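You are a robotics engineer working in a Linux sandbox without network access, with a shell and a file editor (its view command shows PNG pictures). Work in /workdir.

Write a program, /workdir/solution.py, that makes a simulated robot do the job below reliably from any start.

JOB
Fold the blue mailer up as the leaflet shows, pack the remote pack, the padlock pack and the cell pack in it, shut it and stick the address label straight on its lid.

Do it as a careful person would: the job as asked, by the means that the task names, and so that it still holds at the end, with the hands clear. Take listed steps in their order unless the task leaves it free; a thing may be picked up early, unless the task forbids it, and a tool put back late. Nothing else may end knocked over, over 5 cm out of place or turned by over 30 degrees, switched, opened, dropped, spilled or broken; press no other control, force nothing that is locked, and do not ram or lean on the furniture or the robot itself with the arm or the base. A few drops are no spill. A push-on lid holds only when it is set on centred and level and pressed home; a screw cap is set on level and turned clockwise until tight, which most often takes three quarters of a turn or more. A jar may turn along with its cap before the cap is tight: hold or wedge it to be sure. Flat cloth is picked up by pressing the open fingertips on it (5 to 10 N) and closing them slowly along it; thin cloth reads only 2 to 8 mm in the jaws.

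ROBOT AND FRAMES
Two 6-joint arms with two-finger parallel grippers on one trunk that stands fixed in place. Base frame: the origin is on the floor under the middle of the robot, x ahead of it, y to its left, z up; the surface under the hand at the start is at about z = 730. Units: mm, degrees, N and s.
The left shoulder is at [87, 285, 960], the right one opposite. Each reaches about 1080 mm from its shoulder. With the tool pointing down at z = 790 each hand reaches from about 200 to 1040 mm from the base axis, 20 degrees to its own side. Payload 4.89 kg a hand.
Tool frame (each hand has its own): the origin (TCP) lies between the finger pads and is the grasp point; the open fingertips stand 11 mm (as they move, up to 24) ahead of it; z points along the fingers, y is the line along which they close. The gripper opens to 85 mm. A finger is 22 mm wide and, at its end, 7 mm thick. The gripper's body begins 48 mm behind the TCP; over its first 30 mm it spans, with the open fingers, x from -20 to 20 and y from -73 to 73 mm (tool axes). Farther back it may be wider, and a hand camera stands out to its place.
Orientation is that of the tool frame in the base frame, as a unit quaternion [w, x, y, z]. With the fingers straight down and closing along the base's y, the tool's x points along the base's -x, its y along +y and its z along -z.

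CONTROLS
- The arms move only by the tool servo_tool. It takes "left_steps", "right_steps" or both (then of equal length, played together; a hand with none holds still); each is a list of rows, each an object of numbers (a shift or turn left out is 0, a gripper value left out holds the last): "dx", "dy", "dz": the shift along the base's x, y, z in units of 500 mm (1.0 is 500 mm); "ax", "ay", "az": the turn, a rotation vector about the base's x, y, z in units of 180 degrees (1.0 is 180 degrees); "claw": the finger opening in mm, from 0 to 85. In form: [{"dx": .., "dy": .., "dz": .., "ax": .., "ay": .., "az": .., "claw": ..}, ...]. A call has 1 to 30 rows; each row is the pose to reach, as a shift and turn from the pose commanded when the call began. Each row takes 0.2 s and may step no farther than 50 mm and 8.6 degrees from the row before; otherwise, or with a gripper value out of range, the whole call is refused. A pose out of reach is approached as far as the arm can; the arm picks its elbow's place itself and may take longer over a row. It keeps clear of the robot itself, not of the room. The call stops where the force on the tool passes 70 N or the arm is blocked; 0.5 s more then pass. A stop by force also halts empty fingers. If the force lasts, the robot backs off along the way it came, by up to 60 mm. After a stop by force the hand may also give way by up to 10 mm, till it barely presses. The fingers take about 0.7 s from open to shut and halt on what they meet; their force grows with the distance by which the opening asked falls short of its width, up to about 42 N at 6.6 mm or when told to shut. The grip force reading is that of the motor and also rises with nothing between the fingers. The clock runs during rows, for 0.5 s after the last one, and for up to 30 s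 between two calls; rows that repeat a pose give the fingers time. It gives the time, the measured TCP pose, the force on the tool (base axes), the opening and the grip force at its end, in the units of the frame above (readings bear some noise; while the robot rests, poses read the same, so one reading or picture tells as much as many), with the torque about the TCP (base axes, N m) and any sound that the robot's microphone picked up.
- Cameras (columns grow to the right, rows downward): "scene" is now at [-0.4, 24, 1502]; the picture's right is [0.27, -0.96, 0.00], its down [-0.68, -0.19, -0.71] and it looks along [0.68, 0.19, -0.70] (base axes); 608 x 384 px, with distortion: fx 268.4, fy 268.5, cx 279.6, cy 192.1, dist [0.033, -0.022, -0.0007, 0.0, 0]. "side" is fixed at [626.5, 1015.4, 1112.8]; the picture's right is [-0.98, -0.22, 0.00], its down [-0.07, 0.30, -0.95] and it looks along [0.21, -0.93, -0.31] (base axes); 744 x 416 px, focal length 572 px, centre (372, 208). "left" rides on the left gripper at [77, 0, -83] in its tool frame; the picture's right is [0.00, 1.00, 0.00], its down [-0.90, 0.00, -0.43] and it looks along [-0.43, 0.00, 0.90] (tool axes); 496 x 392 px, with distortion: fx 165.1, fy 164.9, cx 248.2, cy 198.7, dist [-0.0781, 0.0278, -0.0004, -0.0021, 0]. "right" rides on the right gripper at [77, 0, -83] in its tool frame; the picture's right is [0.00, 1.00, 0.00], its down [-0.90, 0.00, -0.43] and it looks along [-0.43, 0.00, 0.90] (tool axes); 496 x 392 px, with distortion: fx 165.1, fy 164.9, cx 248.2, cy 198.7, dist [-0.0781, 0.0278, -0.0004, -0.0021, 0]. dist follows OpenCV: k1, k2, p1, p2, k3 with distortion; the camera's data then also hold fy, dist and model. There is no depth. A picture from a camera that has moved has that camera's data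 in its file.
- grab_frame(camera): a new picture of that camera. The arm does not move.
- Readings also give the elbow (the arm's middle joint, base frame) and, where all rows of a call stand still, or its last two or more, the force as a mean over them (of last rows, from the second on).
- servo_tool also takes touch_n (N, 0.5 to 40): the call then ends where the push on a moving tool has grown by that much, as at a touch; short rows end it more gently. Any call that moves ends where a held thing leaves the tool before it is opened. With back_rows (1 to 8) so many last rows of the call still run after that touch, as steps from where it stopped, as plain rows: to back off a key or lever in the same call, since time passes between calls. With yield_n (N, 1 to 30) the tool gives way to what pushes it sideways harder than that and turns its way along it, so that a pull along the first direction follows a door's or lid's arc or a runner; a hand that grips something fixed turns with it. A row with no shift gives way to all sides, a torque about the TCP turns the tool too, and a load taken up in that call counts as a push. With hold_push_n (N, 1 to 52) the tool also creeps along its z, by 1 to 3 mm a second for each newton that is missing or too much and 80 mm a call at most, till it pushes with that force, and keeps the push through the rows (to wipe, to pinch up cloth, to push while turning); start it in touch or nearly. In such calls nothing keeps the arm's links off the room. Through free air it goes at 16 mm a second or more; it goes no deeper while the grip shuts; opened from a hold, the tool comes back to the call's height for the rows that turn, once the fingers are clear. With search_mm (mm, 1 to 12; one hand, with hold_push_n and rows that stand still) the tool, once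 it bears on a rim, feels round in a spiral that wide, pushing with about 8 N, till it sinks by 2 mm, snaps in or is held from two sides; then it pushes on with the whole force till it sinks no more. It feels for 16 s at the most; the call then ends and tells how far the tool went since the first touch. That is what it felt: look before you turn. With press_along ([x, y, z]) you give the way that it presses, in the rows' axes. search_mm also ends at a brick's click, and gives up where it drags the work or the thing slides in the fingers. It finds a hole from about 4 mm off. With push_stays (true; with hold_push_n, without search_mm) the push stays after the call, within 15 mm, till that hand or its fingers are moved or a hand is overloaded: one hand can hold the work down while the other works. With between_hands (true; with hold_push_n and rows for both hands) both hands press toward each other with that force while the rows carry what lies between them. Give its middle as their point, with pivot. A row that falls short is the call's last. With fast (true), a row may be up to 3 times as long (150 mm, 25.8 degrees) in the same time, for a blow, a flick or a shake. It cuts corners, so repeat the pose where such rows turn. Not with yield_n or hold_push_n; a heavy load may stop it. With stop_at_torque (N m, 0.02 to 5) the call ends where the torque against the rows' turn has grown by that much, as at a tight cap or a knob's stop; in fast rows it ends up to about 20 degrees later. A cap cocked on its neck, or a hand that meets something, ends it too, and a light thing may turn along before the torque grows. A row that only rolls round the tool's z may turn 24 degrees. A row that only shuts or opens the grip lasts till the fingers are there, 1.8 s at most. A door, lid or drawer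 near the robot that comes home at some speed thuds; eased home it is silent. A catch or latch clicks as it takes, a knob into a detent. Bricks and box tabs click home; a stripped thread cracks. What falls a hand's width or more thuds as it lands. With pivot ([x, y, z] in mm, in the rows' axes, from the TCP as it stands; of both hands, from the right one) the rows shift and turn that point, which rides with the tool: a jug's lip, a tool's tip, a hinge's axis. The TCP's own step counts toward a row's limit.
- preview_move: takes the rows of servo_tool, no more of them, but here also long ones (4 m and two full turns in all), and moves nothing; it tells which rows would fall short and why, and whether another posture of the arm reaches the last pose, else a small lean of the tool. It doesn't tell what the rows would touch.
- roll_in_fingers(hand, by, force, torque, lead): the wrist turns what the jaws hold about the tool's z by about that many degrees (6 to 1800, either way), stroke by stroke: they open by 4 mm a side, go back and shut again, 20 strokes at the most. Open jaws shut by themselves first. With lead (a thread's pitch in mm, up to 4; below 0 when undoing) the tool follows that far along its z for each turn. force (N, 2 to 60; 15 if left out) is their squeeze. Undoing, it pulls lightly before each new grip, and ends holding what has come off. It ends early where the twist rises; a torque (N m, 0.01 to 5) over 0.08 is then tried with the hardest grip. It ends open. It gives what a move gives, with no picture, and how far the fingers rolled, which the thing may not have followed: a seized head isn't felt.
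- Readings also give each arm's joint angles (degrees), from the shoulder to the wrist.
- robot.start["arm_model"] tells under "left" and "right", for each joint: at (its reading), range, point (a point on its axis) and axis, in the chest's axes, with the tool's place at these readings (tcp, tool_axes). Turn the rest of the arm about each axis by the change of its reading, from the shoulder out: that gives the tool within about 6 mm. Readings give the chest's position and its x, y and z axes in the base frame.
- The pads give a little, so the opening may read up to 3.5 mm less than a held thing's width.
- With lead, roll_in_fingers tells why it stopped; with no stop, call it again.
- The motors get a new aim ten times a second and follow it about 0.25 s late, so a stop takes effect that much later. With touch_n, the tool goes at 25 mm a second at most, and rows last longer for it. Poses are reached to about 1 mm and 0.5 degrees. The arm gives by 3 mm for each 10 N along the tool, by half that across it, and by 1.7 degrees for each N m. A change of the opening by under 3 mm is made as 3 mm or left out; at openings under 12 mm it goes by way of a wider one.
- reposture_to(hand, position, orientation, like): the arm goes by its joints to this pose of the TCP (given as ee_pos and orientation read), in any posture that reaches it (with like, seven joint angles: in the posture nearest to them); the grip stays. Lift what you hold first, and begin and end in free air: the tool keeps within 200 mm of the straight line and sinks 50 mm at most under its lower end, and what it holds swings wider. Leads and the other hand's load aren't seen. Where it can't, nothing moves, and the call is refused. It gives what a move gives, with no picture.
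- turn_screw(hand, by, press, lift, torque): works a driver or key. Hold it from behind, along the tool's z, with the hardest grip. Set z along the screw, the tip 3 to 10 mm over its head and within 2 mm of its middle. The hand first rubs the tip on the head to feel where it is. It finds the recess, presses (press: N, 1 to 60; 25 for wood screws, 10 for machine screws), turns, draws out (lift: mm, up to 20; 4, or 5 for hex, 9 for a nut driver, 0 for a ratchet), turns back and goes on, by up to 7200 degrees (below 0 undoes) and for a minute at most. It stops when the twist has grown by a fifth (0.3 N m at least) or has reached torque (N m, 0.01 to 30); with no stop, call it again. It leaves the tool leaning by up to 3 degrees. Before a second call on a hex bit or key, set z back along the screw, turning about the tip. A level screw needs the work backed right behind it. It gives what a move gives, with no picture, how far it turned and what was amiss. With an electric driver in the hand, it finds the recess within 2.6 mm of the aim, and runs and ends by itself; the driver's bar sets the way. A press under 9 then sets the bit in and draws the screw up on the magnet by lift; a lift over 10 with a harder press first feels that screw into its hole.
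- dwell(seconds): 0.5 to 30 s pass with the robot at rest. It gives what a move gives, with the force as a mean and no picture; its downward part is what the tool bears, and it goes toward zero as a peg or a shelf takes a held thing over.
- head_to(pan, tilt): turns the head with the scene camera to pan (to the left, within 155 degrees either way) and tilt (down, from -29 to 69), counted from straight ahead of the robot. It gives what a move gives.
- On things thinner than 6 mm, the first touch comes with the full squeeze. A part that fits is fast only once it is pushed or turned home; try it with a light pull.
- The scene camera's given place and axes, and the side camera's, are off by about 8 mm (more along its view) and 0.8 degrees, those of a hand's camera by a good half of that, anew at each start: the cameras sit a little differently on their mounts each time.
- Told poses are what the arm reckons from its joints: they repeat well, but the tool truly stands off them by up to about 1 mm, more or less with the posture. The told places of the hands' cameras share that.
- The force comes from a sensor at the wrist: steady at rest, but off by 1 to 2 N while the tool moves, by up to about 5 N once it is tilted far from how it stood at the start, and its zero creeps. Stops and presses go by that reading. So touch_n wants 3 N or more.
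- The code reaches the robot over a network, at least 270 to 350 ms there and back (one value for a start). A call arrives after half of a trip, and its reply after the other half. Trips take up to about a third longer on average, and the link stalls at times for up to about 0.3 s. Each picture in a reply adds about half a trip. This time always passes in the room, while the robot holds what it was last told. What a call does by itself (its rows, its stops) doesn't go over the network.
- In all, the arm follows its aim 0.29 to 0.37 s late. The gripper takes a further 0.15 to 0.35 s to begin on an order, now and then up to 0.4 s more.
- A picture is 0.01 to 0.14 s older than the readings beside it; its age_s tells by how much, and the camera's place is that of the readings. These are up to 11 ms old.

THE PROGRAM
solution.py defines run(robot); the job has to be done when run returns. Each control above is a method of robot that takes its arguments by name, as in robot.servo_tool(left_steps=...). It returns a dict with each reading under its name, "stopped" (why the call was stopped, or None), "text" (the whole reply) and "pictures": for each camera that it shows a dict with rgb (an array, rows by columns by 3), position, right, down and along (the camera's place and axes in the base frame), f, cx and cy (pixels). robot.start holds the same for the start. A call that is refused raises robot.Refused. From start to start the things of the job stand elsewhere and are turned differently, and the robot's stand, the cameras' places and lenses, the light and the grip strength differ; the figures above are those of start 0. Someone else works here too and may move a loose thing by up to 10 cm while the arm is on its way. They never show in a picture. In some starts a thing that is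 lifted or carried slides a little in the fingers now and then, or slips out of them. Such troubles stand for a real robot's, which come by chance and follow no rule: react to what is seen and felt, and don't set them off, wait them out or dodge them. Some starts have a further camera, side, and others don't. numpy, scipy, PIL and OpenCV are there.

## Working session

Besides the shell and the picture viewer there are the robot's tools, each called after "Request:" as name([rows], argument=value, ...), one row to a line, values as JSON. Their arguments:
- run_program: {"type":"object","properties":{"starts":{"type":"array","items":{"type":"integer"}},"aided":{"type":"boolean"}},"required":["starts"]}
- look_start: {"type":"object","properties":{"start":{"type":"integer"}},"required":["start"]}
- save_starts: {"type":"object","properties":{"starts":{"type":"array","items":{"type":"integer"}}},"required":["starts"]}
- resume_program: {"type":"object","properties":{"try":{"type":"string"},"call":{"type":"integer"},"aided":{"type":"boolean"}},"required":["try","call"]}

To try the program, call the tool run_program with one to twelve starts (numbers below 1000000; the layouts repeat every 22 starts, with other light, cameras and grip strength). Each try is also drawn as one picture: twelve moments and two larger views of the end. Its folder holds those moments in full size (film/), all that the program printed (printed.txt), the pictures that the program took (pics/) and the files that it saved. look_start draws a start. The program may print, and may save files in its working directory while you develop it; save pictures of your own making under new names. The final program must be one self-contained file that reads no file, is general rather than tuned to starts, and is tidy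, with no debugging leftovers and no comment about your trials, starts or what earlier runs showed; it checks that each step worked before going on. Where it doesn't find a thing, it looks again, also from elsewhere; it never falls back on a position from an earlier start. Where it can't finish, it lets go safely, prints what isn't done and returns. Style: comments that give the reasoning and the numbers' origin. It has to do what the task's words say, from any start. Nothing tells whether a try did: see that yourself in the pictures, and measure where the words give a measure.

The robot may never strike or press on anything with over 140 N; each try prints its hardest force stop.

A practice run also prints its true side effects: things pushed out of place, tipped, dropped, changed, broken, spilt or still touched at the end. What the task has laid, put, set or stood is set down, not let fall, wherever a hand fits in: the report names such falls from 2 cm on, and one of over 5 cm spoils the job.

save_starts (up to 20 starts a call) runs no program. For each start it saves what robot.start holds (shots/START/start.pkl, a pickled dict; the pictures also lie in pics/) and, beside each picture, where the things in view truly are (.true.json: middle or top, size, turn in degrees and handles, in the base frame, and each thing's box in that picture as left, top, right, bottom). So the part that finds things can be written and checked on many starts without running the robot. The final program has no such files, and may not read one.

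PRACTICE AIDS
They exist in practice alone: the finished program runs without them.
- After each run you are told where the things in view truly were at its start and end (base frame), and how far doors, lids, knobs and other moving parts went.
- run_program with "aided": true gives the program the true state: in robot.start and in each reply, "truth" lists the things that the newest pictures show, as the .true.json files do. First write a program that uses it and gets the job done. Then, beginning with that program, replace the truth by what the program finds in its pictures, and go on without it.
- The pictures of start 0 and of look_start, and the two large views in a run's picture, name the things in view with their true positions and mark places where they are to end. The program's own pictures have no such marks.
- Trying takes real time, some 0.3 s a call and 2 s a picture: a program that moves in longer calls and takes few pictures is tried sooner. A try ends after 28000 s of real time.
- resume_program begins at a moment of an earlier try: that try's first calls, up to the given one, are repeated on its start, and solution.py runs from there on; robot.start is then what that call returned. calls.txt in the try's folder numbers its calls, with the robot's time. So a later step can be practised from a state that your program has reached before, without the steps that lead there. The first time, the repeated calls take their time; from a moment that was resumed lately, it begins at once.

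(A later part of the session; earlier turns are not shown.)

```bash
cd /workdir; ls; ls p w; wc -l p/*
```

```text
p
pics
runs
shots
solution.py
start0
w
p:
1_geo.py
2_vision.py
3_motion.py
4_scene.py
5_fold.py
6_pack.py
7_label.py
8_run.py

w:
__pycache__
blank.npy
build
ch.py
ch2.py
ch3.py
dev.py
fl
last
lay.png
lay.py
leaf.png
lg
lib.py
lib0.py
m.jpg
mont.py
ortho.py
parts.py
s1.pk
s1b.pk
s2.pk
s3.pk
s4.pk
sides.png
sim.py
summ.py
survey.py
t1.py
t10.py
t11.py
t2.py
t3.py
t4.py
t5.py
t6.py
t7.py
t7b.py
t8.py
t9.py
tp.py
ts.py
v1.py
v2.py
v3.py
vt.py
  164 p/1_geo.py
  318 p/2_vision.py
  181 p/3_motion.py
  103 p/4_scene.py
  432 p/5_fold.py
  279 p/6_pack.py
   72 p/7_label.py
   27 p/8_run.py
 1576 total
```

```bash
cd /workdir; cat p/1_geo.py p/2_vision.py
```

```text
import re
from itertools import product

import cv2
import numpy as np
from scipy.spatial.transform import Rotation

# ---------------------------------------------------------------- geometry

TABLE = 730.0                       # height of the table top, from the task
DOWN = np.diag([-1.0, 1.0, -1.0])   # fingers down, closing along y, camera on the robot's side
MIRROR = np.diag([1.0, -1.0, 1.0])
LEFT, RIGHT = 1, -1                 # a hand, or a side of the mailer, by the sign of its y
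FRONT, BACK = -1, 1
NAME = {LEFT: 'left', RIGHT: 'right'}


class Trouble(Exception):
    """A step that did not work."""


def vec(*x):
    return np.array(x, float)


def sind(a):
    return np.sin(np.radians(a))


def cosd(a):
    return np.cos(np.radians(a))


def heading(a):
    return vec(cosd(a), sind(a))


def bearing(d):
    return np.degrees(np.arctan2(d[1], d[0]))


def wrap(a, period=360):
    return (a + period / 2) % period - period / 2


def rx(a):
    return np.array([[1, 0, 0], [0, cosd(a), -sind(a)], [0, sind(a), cosd(a)]])


def ry(a):
    return np.array([[cosd(a), 0, sind(a)], [0, 1, 0], [-sind(a), 0, cosd(a)]])


def rz(a):
    return np.array([[cosd(a), -sind(a), 0], [sind(a), cosd(a), 0], [0, 0, 1]])


def pointing(z, x):
    """The tool orientation with the fingers along z and the camera's side toward x."""
    z = vec(*z) / np.linalg.norm(z)
    x = vec(*x) - z * (z @ vec(*x))
    x /= np.linalg.norm(x)
    return np.c_[x, np.cross(z, x), z]


def rectangle(u0, u1, v0, v1):
    return [(u0, v0), (u1, v0), (u1, v1), (u0, v1)]


def rim(corners, pitch=6):
    """Points along a polygon's edges (clear of its corners) and the edges' directions."""
    corners = np.array(corners, float)
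    points, along = [], []
    for a, b in zip(corners, np.roll(corners, -1, axis=0)):
        length = np.linalg.norm(b - a)
        n = max(1, int(round(length / pitch)))
        points += [a + (b - a) * (k + .5) / n for k in range(n)]
        along += [(b - a) / length] * n
    return np.array(points), np.array(along)


class Face:
    """A flat piece of a thing, in its own plane z = 0; it is `thick` thick."""

    def __init__(self, corners, thick=0.0, pitch=6):
        corners = np.c_[np.array(corners, float), np.zeros(len(corners))]
        self.thick = thick
        self.points, self.along = rim(corners, pitch)
        # Edges are drawn in short pieces because the lens bends them.
        self.outline = np.vstack([np.linspace(a, b, int(np.linalg.norm(b - a) / 20) + 1, endpoint=False)
                                  for a, b in zip(corners, np.roll(corners, -1, axis=0))])


def placed(state):
    """Rotation and origin of a thing from its state (a dict with x, y, yaw and perhaps z, roll, pitch)."""
    return (rz(state['yaw']) @ ry(state.get('pitch', 0)) @ rx(state.get('roll', 0)),
            vec(state['x'], state['y'], TABLE + state.get('z', 0)))


class Block:
    """A cuboid that stands on its state's place, its length along its own x."""

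    def __init__(self, length, width, height):
        self.size = length, width, height
        a, b = length / 2, width / 2
        self.parts = [(Face(rectangle(-a, a, -b, b), pitch=3), np.eye(3), vec(0, 0, height))]
        if height > 1:
            for k in (1, -1):
                self.parts += [(Face(rectangle(-a, a, 0, height), pitch=3), rx(90), vec(0, k * b, 0)),
                               (Face(rectangle(-b, b, 0, height), pitch=3), rz(90) @ rx(90), vec(k * a, 0, 0))]

    def faces(self, state):
        R, p = placed(state)
        return [(face, R @ Q, p + R @ q) for face, Q, q in self.parts]


# The mailer's own frame: u from the front wall toward the lid, v to the left, w up from the table,
# the origin under the middle of the bottom. All sizes were measured on the flat blank.
BOARD = 3.0          # thickness; creases lie in the middle of it
HALF_U = 51.4        # front and back creases
HALF_V = 93.4        # side creases
EAR_V = 89.8         # ear creases
WING_V = 81.8        # wing creases
WALL = 62.4          # height of the walls above their creases
STRIP = 6.6          # width of the strip between outer and inner side wall
LID = 99.0           # from the lid's crease to the tuck's


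class Mailer:
    """The blank as a tree of panels. A state holds each crease's angle under the panel's name."""

    def __init__(self):
        self.panels = []
        self.add('bottom', None, (0, 0), None, rectangle(-HALF_U, HALF_U, -HALF_V, HALF_V))
        self.add('front', 'bottom', (-HALF_U, 0), ry,
                 [(0, -EAR_V), (0, EAR_V), (-62, EAR_V), (-62, 9), (-52, 6), (-52, -6), (-62, -9), (-62, -EAR_V)])
        self.add('back', 'bottom', (HALF_U, 0), lambda a: ry(-a), rectangle(0, WALL, -EAR_V, EAR_V))
        self.add('lid', 'back', (WALL, 0), lambda a: ry(-a), rectangle(0, LID, -WING_V, WING_V))
        self.add('tuck', 'lid', (LID, 0), lambda a: ry(-a),
                 [(0, -77), (40, -77), (53, -71), (59, -57), (59, 57), (53, 71), (40, 77), (0, 77)])
        for s in (LEFT, RIGHT):
            def side(name, parent, at, corners, s=s):
                self.add((name, s), parent, (0, s * at), lambda a: rx(s * a), [(u, s * v) for u, v in corners])
            ear = [(3.6, 0), (3.2, 42), (5, 46), (43, 46), (58.2, 22), (58.5, 0)]
            side('front ear', 'front', EAR_V, [(-u, v) for u, v in ear])
            side('back ear', 'back', EAR_V, ear)
            side('wing', 'lid', WING_V, [(2, 0), (5, 14), (14, 29), (28, 43), (46.5, 53.5), (76, 53.5), (95, 0)])
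            side('outer', 'bottom', HALF_V, rectangle(-52.5, 52.5, 0, 63))
            side('strip', ('outer', s), 63, rectangle(-48.7, 48.7, 0, STRIP))
            side('inner', ('strip', s), STRIP, [(-48.7, 0), (48.7, 0), (45, 61.2), (-45, 61.2)])

    def add(self, name, parent, at, hinge, corners):
        self.panels.append((name, parent, vec(*at, 0), hinge, Face(corners, BOARD)))

    def faces(self, state):
        R, p = placed(state)
        frames = {'bottom': (R, p + R[:, 2] * BOARD / 2)}
        for name, parent, at, hinge, _ in self.panels[1:]:
            R, p = frames[parent]
            frames[name] = R @ hinge(state.get(name, 0)), p + R @ at
        return [(face, *frames[name]) for name, _, _, _, face in self.panels]


MAILER = Mailer()


# ---------------------------------------------------------------- seeing

MOUNT_SPREAD = [4, 4, 8, .5, .5, .5]    # the task's figures for a hand camera's error (mm, degrees)


def sample(image, xy):
    """Bilinear look-up at an array of (column, row) places; places off the picture give NaN."""
    flat = np.float32(xy).reshape(-1, 2)
    n = len(flat)
    flat = np.resize(flat, (n // 1024 + 1, 1024, 2))       # remap takes no very long rows
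    out = cv2.remap(image, flat, None, cv2.INTER_LINEAR, borderMode=cv2.BORDER_CONSTANT, borderValue=(np.nan,) * 4)
    return out.reshape(-1, *image.shape[2:])[:n].reshape(xy.shape[:-1] + image.shape[2:])


class View:
    """One picture. `mount` is the error of the camera's told place (mm, degrees; camera axes)."""

    def __init__(self, camera, picture, mount):
        self.camera, self.mount = camera, mount
        self.rgb = np.float32(picture['rgb'])
        self.told = vec(*picture['position']), np.array([picture[k] for k in ('right', 'down', 'along')], float).T
        self.focal = vec(picture['f'], picture.get('fy', picture['f']))
        self.centre = vec(picture['cx'], picture['cy'])
        self.dist = picture.get('dist', [0] * 5)
        self.bright = self.rgb.max(axis=2)
        # A hand's own fingers fill its picture from 11 degrees under the middle on.
        self.fingers_row = self.centre[1] + .2 * self.focal[1] if camera in NAME.values() else np.inf

    def pose(self):
        p, R = self.told
        return p + R @ self.mount[:3], R @ Rotation.from_rotvec(np.radians(self.mount[3:])).as_matrix()

    def project(self, points):
        p, R = self.pose()
        q = (points - p) @ R
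        x, y = (q[..., k] / np.maximum(q[..., 2], 1) for k in (0, 1))
        k1, k2, p1, p2, k3 = self.dist
        r2 = np.minimum(x * x + y * y, 6)                   # the lens model only holds within the picture
        g = 1 + r2 * (k1 + r2 * (k2 + r2 * k3))
        return np.stack([x * g + 2 * p1 * x * y + p2 * (r2 + 2 * x * x),
                         y * g + p1 * (r2 + 2 * y * y) + 2 * p2 * x * y], -1) * self.focal + self.centre

    def at(self, image, points):
        """The image's values where these points show, NaN where they don't."""
        xy = self.project(points)
        xy[xy[..., 1] > self.fingers_row] = -9
        return sample(image, xy)

    def mask(self, faces):
        """Where these faces would show."""
        mask = np.zeros(self.bright.shape, np.uint8)
        for face, R, p in faces:
            xy = self.project(face.outline @ R.T + p + self.skin(face, R, p))
            cv2.fillPoly(mask, [np.int32(np.clip(xy, -4000, 4000) * 16)], 1, shift=4)
        return np.float32(mask)

    def skin(self, face, R, p):
        """From a board's middle to the side of it that the camera sees (its cut edges aren't blue)."""
        return R[:, 2] * np.sign(R[:, 2] @ (self.told[0] - p)) * face.thick / 2

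    def rim_points(self, faces):
        return np.vstack([face.points @ R.T + p + self.skin(face, R, p) for face, R, p in faces])

    def silhouette(self, faces):
        """Which rim points lie on the outline in this picture, their pixels and the outward normals there."""
        points = self.rim_points(faces)
        xy = self.project(points)
        tangent = self.project(points + np.vstack([face.along @ R.T for face, R, _ in faces])) - xy
        normal = tangent[:, ::-1] * (1, -1) / np.maximum(np.linalg.norm(tangent, axis=1), 1e-6)[:, None]
        mask = self.mask(faces)
        ahead, behind = (sum(sample(mask, xy + k * d * normal) for d in (1.7, 3, 4.5)) / 3 for k in (1, -1))
        index = np.flatnonzero((np.minimum(ahead, behind) < .1) & (np.maximum(ahead, behind) > .7))
        return index, xy[index], (normal * np.sign(behind - ahead)[:, None])[index]


def steps_near(view, shade, xy, normal, reach, dim):
    """For each outline point, the nearest strong drop of `shade` along its normal: offsets (px) and
    whether one was found. A drop to less than `dim` of the brightness is a black gripper in front
    of the thing, not its edge."""
    t = np.arange(-reach - 3, reach + 3.1, .5)
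    line = xy[:, None] + t[:, None] * normal[:, None]
    level, bright = np.nan_to_num(sample(shade, line), nan=.5), np.nan_to_num(sample(view.bright, line))
    drop = level[:, 3:-9] - level[:, 9:-3]
    best = np.argmax(drop * (1 - .4 * np.abs(t[6:-6]) / reach), axis=1)
    rows = np.arange(len(xy))[:, None]
    window = level[rows, best[:, None] + np.arange(13)]
    inner, outer = window[:, :2].mean(axis=1), window[:, -2:].mean(axis=1)
    # The area under the normalised profile places the edge to a fraction of a pixel.
    filled = np.clip((window[:, 2:-2] - outer[:, None]) / np.maximum(inner - outer, 1e-3)[:, None], 0, 1)
    offset = t[best + 6] + (filled.sum(axis=1) - 4.5) * .5
    light = bright[rows, best[:, None] + vec(0, 12).astype(int)]
    return offset, (inner - outer > .35) & (inner > .6) & (light[:, 1] > dim * light[:, 0])


def fit(shape, state, views, shades, spread, mounts=(), reaches=(8, 5, 3, 2, 2), dim=.62):
    """Refine a state till the shape's outline lies on the edges in the views.

    shades: one picture per view that is about 1 on the thing and 0 off it. spread: the keys of the state
    that are free, with how far each may be off. mounts: camera mount errors to refine along with it.
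    Returns the state and the share of the outline that met an edge within a pixel."""
    keys, start = list(spread), dict(state)
    # The last unknown is how much blur and glare swell the thing on all sides (px).
    sigma = np.r_[[spread[k] for k in keys], MOUNT_SPREAD * len(mounts), .5]
    prior = np.r_[[start.get(k, 0) for k in keys], np.zeros(6 * len(mounts) + 1)]
    x = np.r_[prior[:len(keys)], np.ravel(mounts), 0]

    def apply(x):
        for i, mount in enumerate(mounts):
            mount[:] = x[len(keys) + 6 * i:][:6]
        return {**start, **dict(zip(keys, x))}

    share = 0.0
    for reach in reaches:
        faces, marks, total = shape.faces(apply(x)), [], 0
        for view, shade in zip(views, shades):
            index, xy, normal = view.silhouette(faces)
            offset, found = steps_near(view, shade, xy, normal, reach, dim)
            marks.append((view, index[found], (xy + offset[:, None] * normal)[found], normal[found]))
            total += len(index)

        def misses(x):
            faces = shape.faces(apply(x))
            return np.concatenate([((view.project(view.rim_points(faces)[index]) - edge) * normal).sum(axis=1)
                                   for view, index, edge, normal in marks]) + x[-1]

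        miss = misses(x)
        if len(miss) < 12:
            return apply(x), 0.0
        slope = np.stack([(misses(x + .05 * e) - miss) / .05 for e in np.eye(len(x))], axis=1)
        step = np.zeros(len(x))
        for _ in range(6):
            # Cauchy weights drop false edges; neighbouring points err together, hence only a quarter each.
            weight = .25 / (1 + ((miss + slope @ step) / (.3 * reach)) ** 2) ** 2
            step = -np.linalg.solve(slope.T @ (slope * weight[:, None]) + np.diag(sigma ** -2.),
                                    slope.T @ (weight * miss) + (x - prior) / sigma ** 2)
        x = x + step
        share = np.sum(np.abs(miss + slope @ step) < 1) / total
    return apply(x), share


def search(shape, state, views, shades, radius, turns):
    """The best place within `radius` mm of the state and at one of these turns from it: where the shade is
    high just inside the outline and low just outside it. Returns the state and that contrast (0 to 1)."""
    pitch = max(3, radius / 20)
    grid = np.arange(-radius, radius + 1, pitch)
    shifts = np.stack([*np.meshgrid(grid, grid), np.zeros((len(grid),) * 2)], -1).reshape(-1, 1, 3)
    shades = [cv2.GaussianBlur(np.clip(shade, 0, 1), (0, 0), 1) for shade in shades]
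    best = -1, state
    for turn in turns:
        turned = {**state, 'yaw': state['yaw'] + turn}
        faces, score, count = shape.faces(turned), np.zeros(len(shifts)), 1
        for view, shade in zip(views, shades):
            index, _, normal = view.silhouette(faces)
            every = len(index) // 70 + 1
            if len(index):
                xy = view.project(view.rim_points(faces)[index[::every]] + shifts)
                gap = normal[::every] * (2 + pitch / 3)
                score += np.nansum(sample(shade, xy - gap) - sample(shade, xy + gap), axis=1)
                count += len(gap)
        k = np.argmax(score)
        if score[k] / count > best[0]:
            best = score[k] / count, {**turned, 'x': state['x'] + shifts[k, 0, 0], 'y': state['y'] + shifts[k, 0, 1]}
    return best[1], best[0]


def gauge(state, view, shade, crease, angles):
    """The state with that one of the crease's angles at which the mailer covers the most blue and the least
    else. The black grippers count for neither."""
    evidence = np.where(view.bright > 45, np.clip(shade, 0, 1) - .5, 0)
    tries = [{**state, crease: angle} for angle in angles]
    # Where blue shows against blue the picture tells nothing, and a pixel's worth per degree keeps the old angle.
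    return max(tries, key=lambda t: (view.mask(MAILER.faces(t)) * evidence).sum() - .5 * abs(t[crease] - state[crease]))


def blueness(view):
    """About 1 on the mailer, whether lit or shaded, and 0 on the table; the table is warm and the board is
    the only large cold thing."""
    tint = (view.rgb[..., 2] - view.rgb[..., 0]) / (cv2.GaussianBlur(view.bright, (0, 0), 2) + 15)
    return np.float32((tint + .2) / .62)


def relative_colours(view, table):
    """The picture divided by the table's colour in it, which takes out the light's cast and strength."""
    seen = view.at(view.rgb, table.cells[::6, ::6]).reshape(-1, 3)
    seen = seen[np.isfinite(seen[:, 0])]
    wood = seen[(seen[:, 0] > 60) & (seen[:, 2] < .85 * seen[:, 0])]
    if len(wood) < 20:
        raise Trouble('no table in the picture')
    return cv2.split(view.rgb / np.median(wood, axis=0))


def shade_of(colour, view, table):
    """About 1 on a thing of this colour and 0 elsewhere. Against the table's (1, 1, 1), white paper reads
    about (1.1, 1.3, 1.8), the yellow pack (1.1, 1.1, 0.5) and the green one (0.4, 1.0, 0.7)."""
    r, g, b = relative_colours(view, table)
    level = cv2.GaussianBlur(g, (0, 0), 1.5) + .1
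    green = (g - r - 2 * np.maximum(b - g, 0)) / level / .45
    shade = {'white': np.minimum((b - r) / level / .35, (r - .4) / .6), 'green': green,
             'yellow': (g - b) / level / .3 - 2 * np.maximum(green - .35, 0)}[colour]
    return np.float32(np.clip(shade, 0, 1.5))


def disc(radius):
    return cv2.getStructuringElement(cv2.MORPH_ELLIPSE, (2 * int(radius) + 1,) * 2)


class Table:
    """The table seen from above, in cells of 2 mm: its front edge and what lies on it."""

    CELL = 2.0

    def __init__(self, views, blank):
        self.edge, self.yaw = self.front_edge(views, blank)
        self.frame = Frame(dict(x=self.edge, y=blank['y'], yaw=self.yaw))
        # As deep as the arms reach, and wide enough for everything that lies round the blank.
        self.u, self.v = np.arange(0, 470, self.CELL), np.arange(-720, 420, self.CELL)
        u, v = np.meshgrid(self.u, self.v, indexing='ij')
        self.cells = np.stack([u, v, 0 * u], -1) @ self.frame.R.T + self.frame.p

    @staticmethod
    def front_edge(views, blank):
        """The line in front of the blank's middle at which the yellow of the top ends: its x and its turn."""
        x, y = np.meshgrid(np.arange(blank['x'] - 260, blank['x'] - 30), np.arange(-330, 300, 6.), indexing='ij')
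        best = -np.inf, None
        for yaw in np.arange(-8, 8.1, .5):
            points = np.stack([x - y * sind(yaw), y + blank['y'], 0 * x + TABLE], -1)
            yellow = np.array([view.at(view.rgb[..., 1] - view.rgb[..., 2], points) for view in views])
            rise = np.nan_to_num(np.clip(yellow[:, 6:] - yellow[:, :-6], -25, 25))
            # The mailer's own rim is such a rise too; leave out whatever is blue.
            rise[np.nan_to_num(np.minimum(yellow[:, 6:], yellow[:, :-6])) < -3] = 0
            score = cv2.GaussianBlur(rise.sum(axis=(0, 2))[:, None], (0, 0), 2).ravel()
            if score.max() > best[0]:
                best = score.max(), (x[np.argmax(score) + 3, 0], yaw)
        return best[1]

    def from_above(self, images, views, height=0):
        """Each image's values over the cells, raised to this height."""
        return np.array([view.at(image, self.cells + (0, 0, height)) for image, view in zip(images, views)])

    def map(self, views, known):
        """Mark what is on the table besides the known (shape, state) things: `low` wherever the steepest view
        shows no bare wood, `tall` where that patch is wider than a lead's plug."""
        images = []
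        for view in views:
            r, g, b = (cv2.GaussianBlur(c, (0, 0), .7) for c in relative_colours(view, self))
            other = np.float32((np.abs(b - r) > .22 * g) | (np.abs(g - r) > .17 * g) | (g < .27))
            other[cv2.dilate(view.mask([f for shape, state in known for f in shape.faces(state)]), disc(3)) > 0] = -9
            images.append(other)
        values = self.from_above(images, views)
        slant = np.array([np.linalg.norm(self.cells - view.told[0], axis=2) / (view.told[0][2] - TABLE)
                          for view in views])
        steepest = np.take_along_axis(values, np.argmin(np.where(values >= 0, slant, 99), axis=0)[None], axis=0)[0]
        unseen = np.isnan(values).all(axis=0)
        self.low = (steepest > .45) | unseen
        solid = cv2.morphologyEx(np.uint8(self.low), cv2.MORPH_CLOSE, disc(4 / self.CELL))
        self.tall = cv2.morphologyEx(solid, cv2.MORPH_OPEN, disc(16 / self.CELL)) > 0

    def under(self, shape, state, margin=0):
        """The cells that a thing covers, and so many mm round it."""
        mask = np.zeros(self.cells.shape[:2], np.uint8)
        for face, R, p in shape.faces(state):
            cv2.fillPoly(mask, [np.int32(np.round(self.index(face.outline @ R.T + p)[:, ::-1]))], 1)
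        return cv2.dilate(mask, disc(margin / self.CELL)) > 0

    def index(self, points):
        return (((points - self.frame.p) @ self.frame.R)[..., :2] - (self.u[0], self.v[0])) / self.CELL

    def over(self, mask, points, beyond=False):
        """Whether each point is over a marked cell; `beyond` is the answer for points off the map."""
        i, j = np.moveaxis(np.int32(np.round(self.index(points))), -1, 0)
        inside = (i >= 0) & (j >= 0) & (i < mask.shape[0]) & (j < mask.shape[1])
        return np.where(inside, mask[i * inside, j * inside], beyond)

    def find(self, block, colour, views, lifted=0):
        """Where on the whole table a block of this colour lies: its state and how sure that is (0 to 1)."""
        values = self.from_above([np.minimum(shade_of(colour, view, self), 1) for view in views], views,
                                 lifted + block.size[2])
        top = np.nansum(values, axis=0) / np.maximum(np.isfinite(values).sum(axis=0), 1.5)
        # Blobs of about a pack's size; cables and plugs are too thin and the leaflet is too wide.
        blobs = cv2.GaussianBlur(top, (0, 0), 13 / self.CELL) - cv2.GaussianBlur(top, (0, 0), 45 / self.CELL)
        tries = []
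        while len(tries) < 8 and not any(sure > .75 for _, sure in tries):
            spot = self.cells[np.unravel_index(np.argmax(blobs), blobs.shape)]
            blobs[np.linalg.norm(self.cells - spot, axis=2) < 45] = -1
            tries.append(self.locate(block, colour, views, dict(x=spot[0], y=spot[1], z=lifted, yaw=0), 21))
        return max(tries, key=lambda t: t[1])

    def locate(self, block, colour, views, state, radius):
        """The block's state within `radius` mm of this one, at any turn, and how sure that is (0 to 1)."""
        middle = placed(state)[1]
        views = [view for view in views if np.isfinite(view.at(view.bright, middle))]
        views = sorted(views, key=lambda view: np.linalg.norm(view.told[0] - middle))[:3]
        if not views:
            return state, 0.0
        # Closing by 10 mm fills in the print and the barcode sticker and leaves the outline as it is.
        shades = [cv2.morphologyEx(shade_of(colour, view, self), cv2.MORPH_CLOSE,
                                   disc(1 + 10 * view.focal[0] / ((middle - view.told[0]) @ view.told[1][:, 2])))
                  for view in views]
        state, _ = search(block, state, views, shades, radius, range(-90, 90, 10))
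        # Glare pales a colour, so take the thing's own level as 1.
        shades = [shade / np.float32(np.clip(np.percentile(np.r_[shade[view.mask(block.faces(state)) > 0], 0], 60),
                                             .5, 1.5)) for view, shade in zip(views, shades)]
        # The sides may be too dark to show their colour, so the top alone is tried as well.
        length, width, height = block.size
        lifted = state.get('z', 0)
        tries = [fit(shape, {**state, 'z': z}, views, shades, dict(x=15, y=15, yaw=15), reaches=(5, 3, 2, 2), dim=0)
                 for shape, z in ((block, lifted), (Block(length, width, 0), lifted + height))]
        state, share = max(tries, key=lambda t: t[1])
        return {**state, 'z': lifted, 'yaw': wrap(state['yaw'], 180)}, share


PACKS = {'remote pack': (Block(76, 46, 18), 'white'),       # sizes measured on the things
         'padlock pack': (Block(58, 40, 17), 'yellow'),
         'cell pack': (Block(54, 36, 16), 'green')}
LABEL = Block(44, 89, 0)
FEEDER = 76.0       # height at which the feeder offers the label
```

```bash
cd /workdir; cat p/3_motion.py p/4_scene.py
```

```text
# ---------------------------------------------------------------- moving

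def tip_ahead(opening):
    """How far the fingertips' ends stand ahead of the TCP: they swing on a 57.5 mm link, from 11 mm when
    open to 24 mm when shut."""
    return np.sqrt(57.5 ** 2 - (opening / 2 - 5.5) ** 2) - 33


class Frame:
    """A thing's frame. Moves are written for a left side; with side=RIGHT they come out mirrored."""

    def __init__(self, state, side=LEFT):
        self.R, self.p = placed(state)
        self.flip = np.eye(3) if side == LEFT else MIRROR

    def tip(self, place, R, opening, at=(0, 0, 0)):
        """The pose (TCP, orientation, opening) that puts the point `at` at this place; `at` counts in
        tool axes from the middle between the fingertips' ends."""
        R = self.R @ self.flip @ R @ self.flip
        at = self.flip @ vec(*at) + vec(0, 0, tip_ahead(opening))
        return self.p + self.R @ self.flip @ vec(*place) - R @ at, R, opening

    def local(self, points):
        return (points - self.p) @ self.R @ self.flip

    def state(self, u, v, yaw=0):
        """The state of a thing that lies at this place in the frame."""
        x, y, _ = self.p + self.R @ self.flip @ vec(u, v, 0)
        return dict(x=x, y=y, yaw=bearing(self.R[:, 0]) + yaw)


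ROOM = Frame(dict(x=0, y=0, yaw=0))     # base axes, with heights counted from the table


def apart(a, b):
    """How far two states differ, in mm at 100 mm from their middle."""
    return np.hypot(a['x'] - b['x'], a['y'] - b['y']) + 100 * abs(np.radians(wrap(a['yaw'] - b['yaw'])))


def sliding(a, b, n=6):
    """States along a straight slide from a to b, both included."""
    return [{**a, **{k: a[k] + (b[k] - a[k]) * f for k in ('x', 'y', 'yaw')}} for f in np.linspace(0, 1, n)]


def span(first, last, pitch):
    """Even steps from first to last, both included, at most `pitch` apart."""
    return np.linspace(first, last, int(np.ceil(abs(last - first) / pitch)) + 1)


def hand_points(pose):
    """Points on the outside of a hand: fingers, their links, the body and the camera."""
    p, R, opening = pose
    half, ends = opening / 2, tip_ahead(opening)
    points = [(k * x, j * y, z) for k in (1, -1) for j in (1, -1) for x, y, z in (
        (11, half + 7, ends), (11, half + 7, ends - 18), (14, half + 31, ends - 37), (14, 63 + half / 4, -65),
        (35, 35, -120), (35, 35, -180))]
    points += [(x, y, -85) for x in (55, 80, 103) for y in (-21, 21)]
    return np.array(points) @ R.T + p


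def lean_and_turn(R):
    """An orientation as a lean from straight down and a turn about the fingers. Going evenly in these
    keeps the hand from sagging between two poses and its last joint from winding up."""
    axis = np.cross((0, 0, -1), R[:, 2])
    lean = axis / max(np.linalg.norm(axis), 1e-9) * np.arctan2(np.linalg.norm(axis), -R[2, 2])
    rest = Rotation.from_rotvec(-lean).as_matrix() @ R @ DOWN
    return np.r_[lean[:2], np.arctan2(rest[1, 0], rest[0, 0])]


def orientation(e):
    return Rotation.from_rotvec((e[0], e[1], 0)).as_matrix() @ rz(np.degrees(e[2])) @ DOWN


def angle_between(Ra, Rb):
    return np.degrees(np.arccos(np.clip((np.trace(Ra @ Rb.T) - 1) / 2, -1, 1)))


def between(a, b, n):
    """n poses that lead from pose a to pose b."""
    ea, eb = lean_and_turn(a[1]), lean_and_turn(b[1])
    return [(a[0] + (b[0] - a[0]) * f, orientation(ea + (eb - ea) * f), b[2]) for f in np.arange(1, n + 1) / n]


def rows_needed(a, b, step, turn):
    way = [a] + between(a, b, 8)
    angle = 8 * max(angle_between(p[1], q[1]) for p, q in zip(way, way[1:]))
    return int(max(1, np.ceil(np.linalg.norm(b[0] - a[0]) / step), np.ceil(angle / turn)))


def as_row(pose, origin):
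    shift = (pose[0] - origin[0]) / 500
    turn = Rotation.from_matrix(pose[1] @ origin[1].T).as_rotvec() / np.pi
    return dict(zip(('dx', 'dy', 'dz', 'ax', 'ay', 'az', 'claw'), map(float, (*shift, *turn, pose[2]))))


class Arms:
    """The two hands, moved through absolute poses."""

    def __init__(self, robot):
        self.robot, self.reply, self.clicks = robot, robot.start, 0
        self.aim = {hand: (*self.measured(hand), float(np.clip(self.width(hand), 0, 85))) for hand in NAME}
        self.mounts = {'left': np.zeros(6), 'right': np.zeros(6), 'scene': np.zeros(6)}

    def measured(self, hand):
        w, x, y, z = self.reply[NAME[hand] + '_orientation']
        return vec(*self.reply[NAME[hand] + '_ee_pos']), Rotation.from_quat([x, y, z, w]).as_matrix()

    def width(self, hand):
        return self.reply[NAME[hand] + '_grip_width']

    def force(self, hand):
        return vec(*self.reply[NAME[hand] + '_contact_force'])

    def tip(self, hand):
        p, R = self.measured(hand)
        return p + R[:, 2] * tip_ahead(np.clip(self.width(hand), 0, 85))

    def note(self, reply):
        self.reply = reply
        self.clicks += 'click' in reply['text']

    def resync(self, hands):
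        for hand in hands:
            self.aim[hand] = (*self.measured(hand), self.aim[hand][2])

    def move(self, hand, way, other=None, step=45, turn=8, wait=0, loaded=False, **options):
        """Lead a hand through a pose or a list of poses, and the other hand with it if given. A row lasts
        0.2 s and goes at most `step` mm and `turn` degrees; the last pose is held for `wait` more rows.
        Returns whether an asked-for touch ended the move."""
        ways = {h: [w] if isinstance(w, tuple) else list(w) for h, w in ((hand, way), (-hand, other)) if w}
        rows = {h: [self.aim[h]] for h in ways}
        for k in range(max(map(len, ways.values()))):
            goal = {h: w[min(k, len(w) - 1)] for h, w in ways.items()}
            n = max(rows_needed(rows[h][-1], goal[h], step, turn) for h in ways)
            for h in ways:
                rows[h] += between(rows[h][-1], goal[h], n)
        rows = {h: r[1:] + r[-1:] * wait for h, r in rows.items()}
        while rows[hand]:
            steps = {NAME[h] + '_steps': [as_row(pose, self.aim[h]) for pose in r[:30]] for h, r in rows.items()}
            self.note(self.robot.servo_tool(**steps, **options))
            done, stopped = len(rows[hand][:30]), self.reply['stopped']
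            if stopped:
                done = min(done, int((re.findall(r'row (\d+)', stopped) or [done])[0]))
            for h in rows:
                self.aim[h] = rows[h][done - 1]
            if 'out of reach' in self.reply['text']:
                self.resync(NAME if stopped else rows)
                raise Trouble(f'the {NAME[hand]} hand could not reach a pose')
            if 'hold_push_n' in options:
                self.resync(rows)
            if not stopped:
                rows = {h: r[done:] for h, r in rows.items()}
                continue
            self.resync(NAME)       # a stop puts both hands' aims where they stand
            if 'left the tool' not in stopped:
                if 'touch_n' in options:
                    return True
                raise Trouble(stopped)
            if loaded:
                raise Trouble(f'something slipped out of the {NAME[hand]} hand')
            # Board that bends away between the jaws also counts as having left them; the steps judge that
            # by the opening and by eye. So go on, from where the hands are.
            rows = {h: between(self.aim[h], r[done - 1], 2) + r[done:] for h, r in rows.items()}
        return False

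    def reaches(self, hand, poses):
        reply = self.robot.preview_move(**{NAME[hand] + '_steps': [as_row(pose, self.aim[hand]) for pose in poses]})
        return 'fall short' not in reply['text']

    def grip(self, hand, opening, wait=2):
        """Change only the opening."""
        self.move(hand, (*self.aim[hand][:2], opening), wait=wait)

    def dwell(self, seconds):
        self.note(self.robot.dwell(seconds=seconds))

    def view(self, hand):
        camera = NAME.get(hand, 'scene')
        return View(camera, self.robot.grab_frame(camera=camera)['pictures'][camera], self.mounts[camera])


# ---------------------------------------------------------------- the scene

REST = {LEFT: ROOM.tip((620, 480, 260), DOWN, 85), RIGHT: ROOM.tip((580, -450, 260), DOWN, 85)}


def standby(frame):
    """A hand's place beside and above the mailer: clear of the raised lid, with all of it in view."""
    return frame.tip((15, 190, 215), rx(-35) @ ry(-8) @ DOWN, 85)


class Scene:
    """What is known of the table and the things on it, and the looks that keep it up to date."""

    def __init__(self, arms):
        self.arms = arms
        self.table = self.box = self.home = None    # home: where the mailer is worked on
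        self.packs = {}                             # the states of those that lie on the table

    def frame(self, side=LEFT):
        return Frame(self.box, side)

    def view_from(self, hand, pose):
        self.arms.move(hand, pose)
        return self.arms.view(hand)

    def survey(self):
        """Find the blank, the table's edge, the packs and all else that lies about."""
        arms = self.arms
        arms.move(RIGHT, REST[RIGHT])
        self.find_blank()
        # Seen with the hand turned three ways, the blank tells how each camera sits on its mount.
        blank = Frame({**self.box, 'yaw': 0})
        left = [self.view_from(LEFT, blank.tip((*(45 * heading(turn) + (30, 0)), height), rz(turn) @ DOWN, 85))
                for turn, height in ((-70, 230), (0, 160), (70, 230))]
        far_left = self.view_from(LEFT, ROOM.tip((780, 450, 260), ry(-15) @ DOWN, 85))
        arms.move(LEFT, REST[LEFT])
        right = [self.view_from(RIGHT, ROOM.tip(place, rx(12) @ rz(turn) @ DOWN, 85))
                 for place, turn in (((760, 40, 220), 70), ((780, 20, 200), 0), ((760, 40, 220), -70))]
        views, free = left + right, dict(x=20, y=20, yaw=10)
        shades = [blueness(view) for view in views]
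        self.box, _ = fit(MAILER, self.box, views, shades, free, reaches=(12, 8))
        self.box, share = fit(MAILER, self.box, views, shades, free, [arms.mounts['left'], arms.mounts['right']],
                              reaches=(8, 5, 4, 3, 2, 2))
        if share < .7:
            raise Trouble('the pictures of the blank disagree')
        views += [far_left] + self.views_of_packs()
        self.table = Table(views, self.box)
        for name in PACKS:
            self.find_pack(name, views)
        self.table.map(views, [(MAILER, self.box)] + [(PACKS[name][0], state) for name, state in self.packs.items()])

    def find_blank(self):
        arms = self.arms
        views = [View(camera, arms.robot.start['pictures'][camera], arms.mounts[camera]) for camera in ('scene', 'left')]
        for x, y in ((760, 230), (760, 230), (760, 0), (760, 430)):      # what both hands reach, then beside it
            views = views or [self.view_from(LEFT, ROOM.tip((x - 60, y, 300), DOWN, 85))]
            state, contrast = search(MAILER, dict(x=x, y=y, yaw=0), views, [blueness(view) for view in views], 200,
                                     range(-48, 49, 6))
            if contrast > .45 and (self.box is None or len(views) == 1):
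                self.box = state
                return
            views = None
        raise Trouble('the blue mailer was not found')

    def views_of_packs(self, shift=0):
        """The right hand's views of the far and the near part of the table beside the mailer."""
        return [self.view_from(RIGHT, ROOM.tip((x, y + shift, 230), lean @ DOWN, 85))
                for x, y, lean in ((890, -40, ry(-15) @ rx(10)), (720, -220, np.eye(3)))]

    def find_pack(self, name, views=None):
        """Search the whole table for a pack, in these views or new ones, then from elsewhere."""
        for shift in (0, -80, 40):
            state, sure = self.table.find(*PACKS[name], views or self.views_of_packs(shift))
            if sure > .5:
                self.packs[name] = state
                return
            views = None
        raise Trouble(f'the {name} was not found')

    def look(self, hand, *loose):
        """Measure the mailer's place, and the angles of the creases named, from the hand's stand-by pose."""
        for radius in (0, 130, 130):
            view = self.view_from(hand, standby(self.frame(hand)))
            shade, state = blueness(view), self.box
            if radius:
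                state, _ = search(MAILER, state, [view], [shade], radius, range(-36, 37, 6))
            state, share = self.measure(state, view, shade, loose)
            if share > .5:
                moved, self.box = apart(state, self.box), state
                if moved < 40:      # else the hand goes to its new stand-by pose and looks again
                    return
        raise Trouble('the mailer does not look as it should')

    @staticmethod
    def measure(state, view, shade, loose):
        for reaches in ((8, 5, 3), (4, 3, 2, 2)):
            for crease in loose:
                state = gauge(state, view, shade, crease, state[crease] + np.arange(-60, 61, 4))
            state, share = fit(MAILER, state, [view], [shade], {**dict(x=10, y=10, yaw=5), **dict.fromkeys(loose, 6)},
                               reaches=reaches)
        return state, share
```

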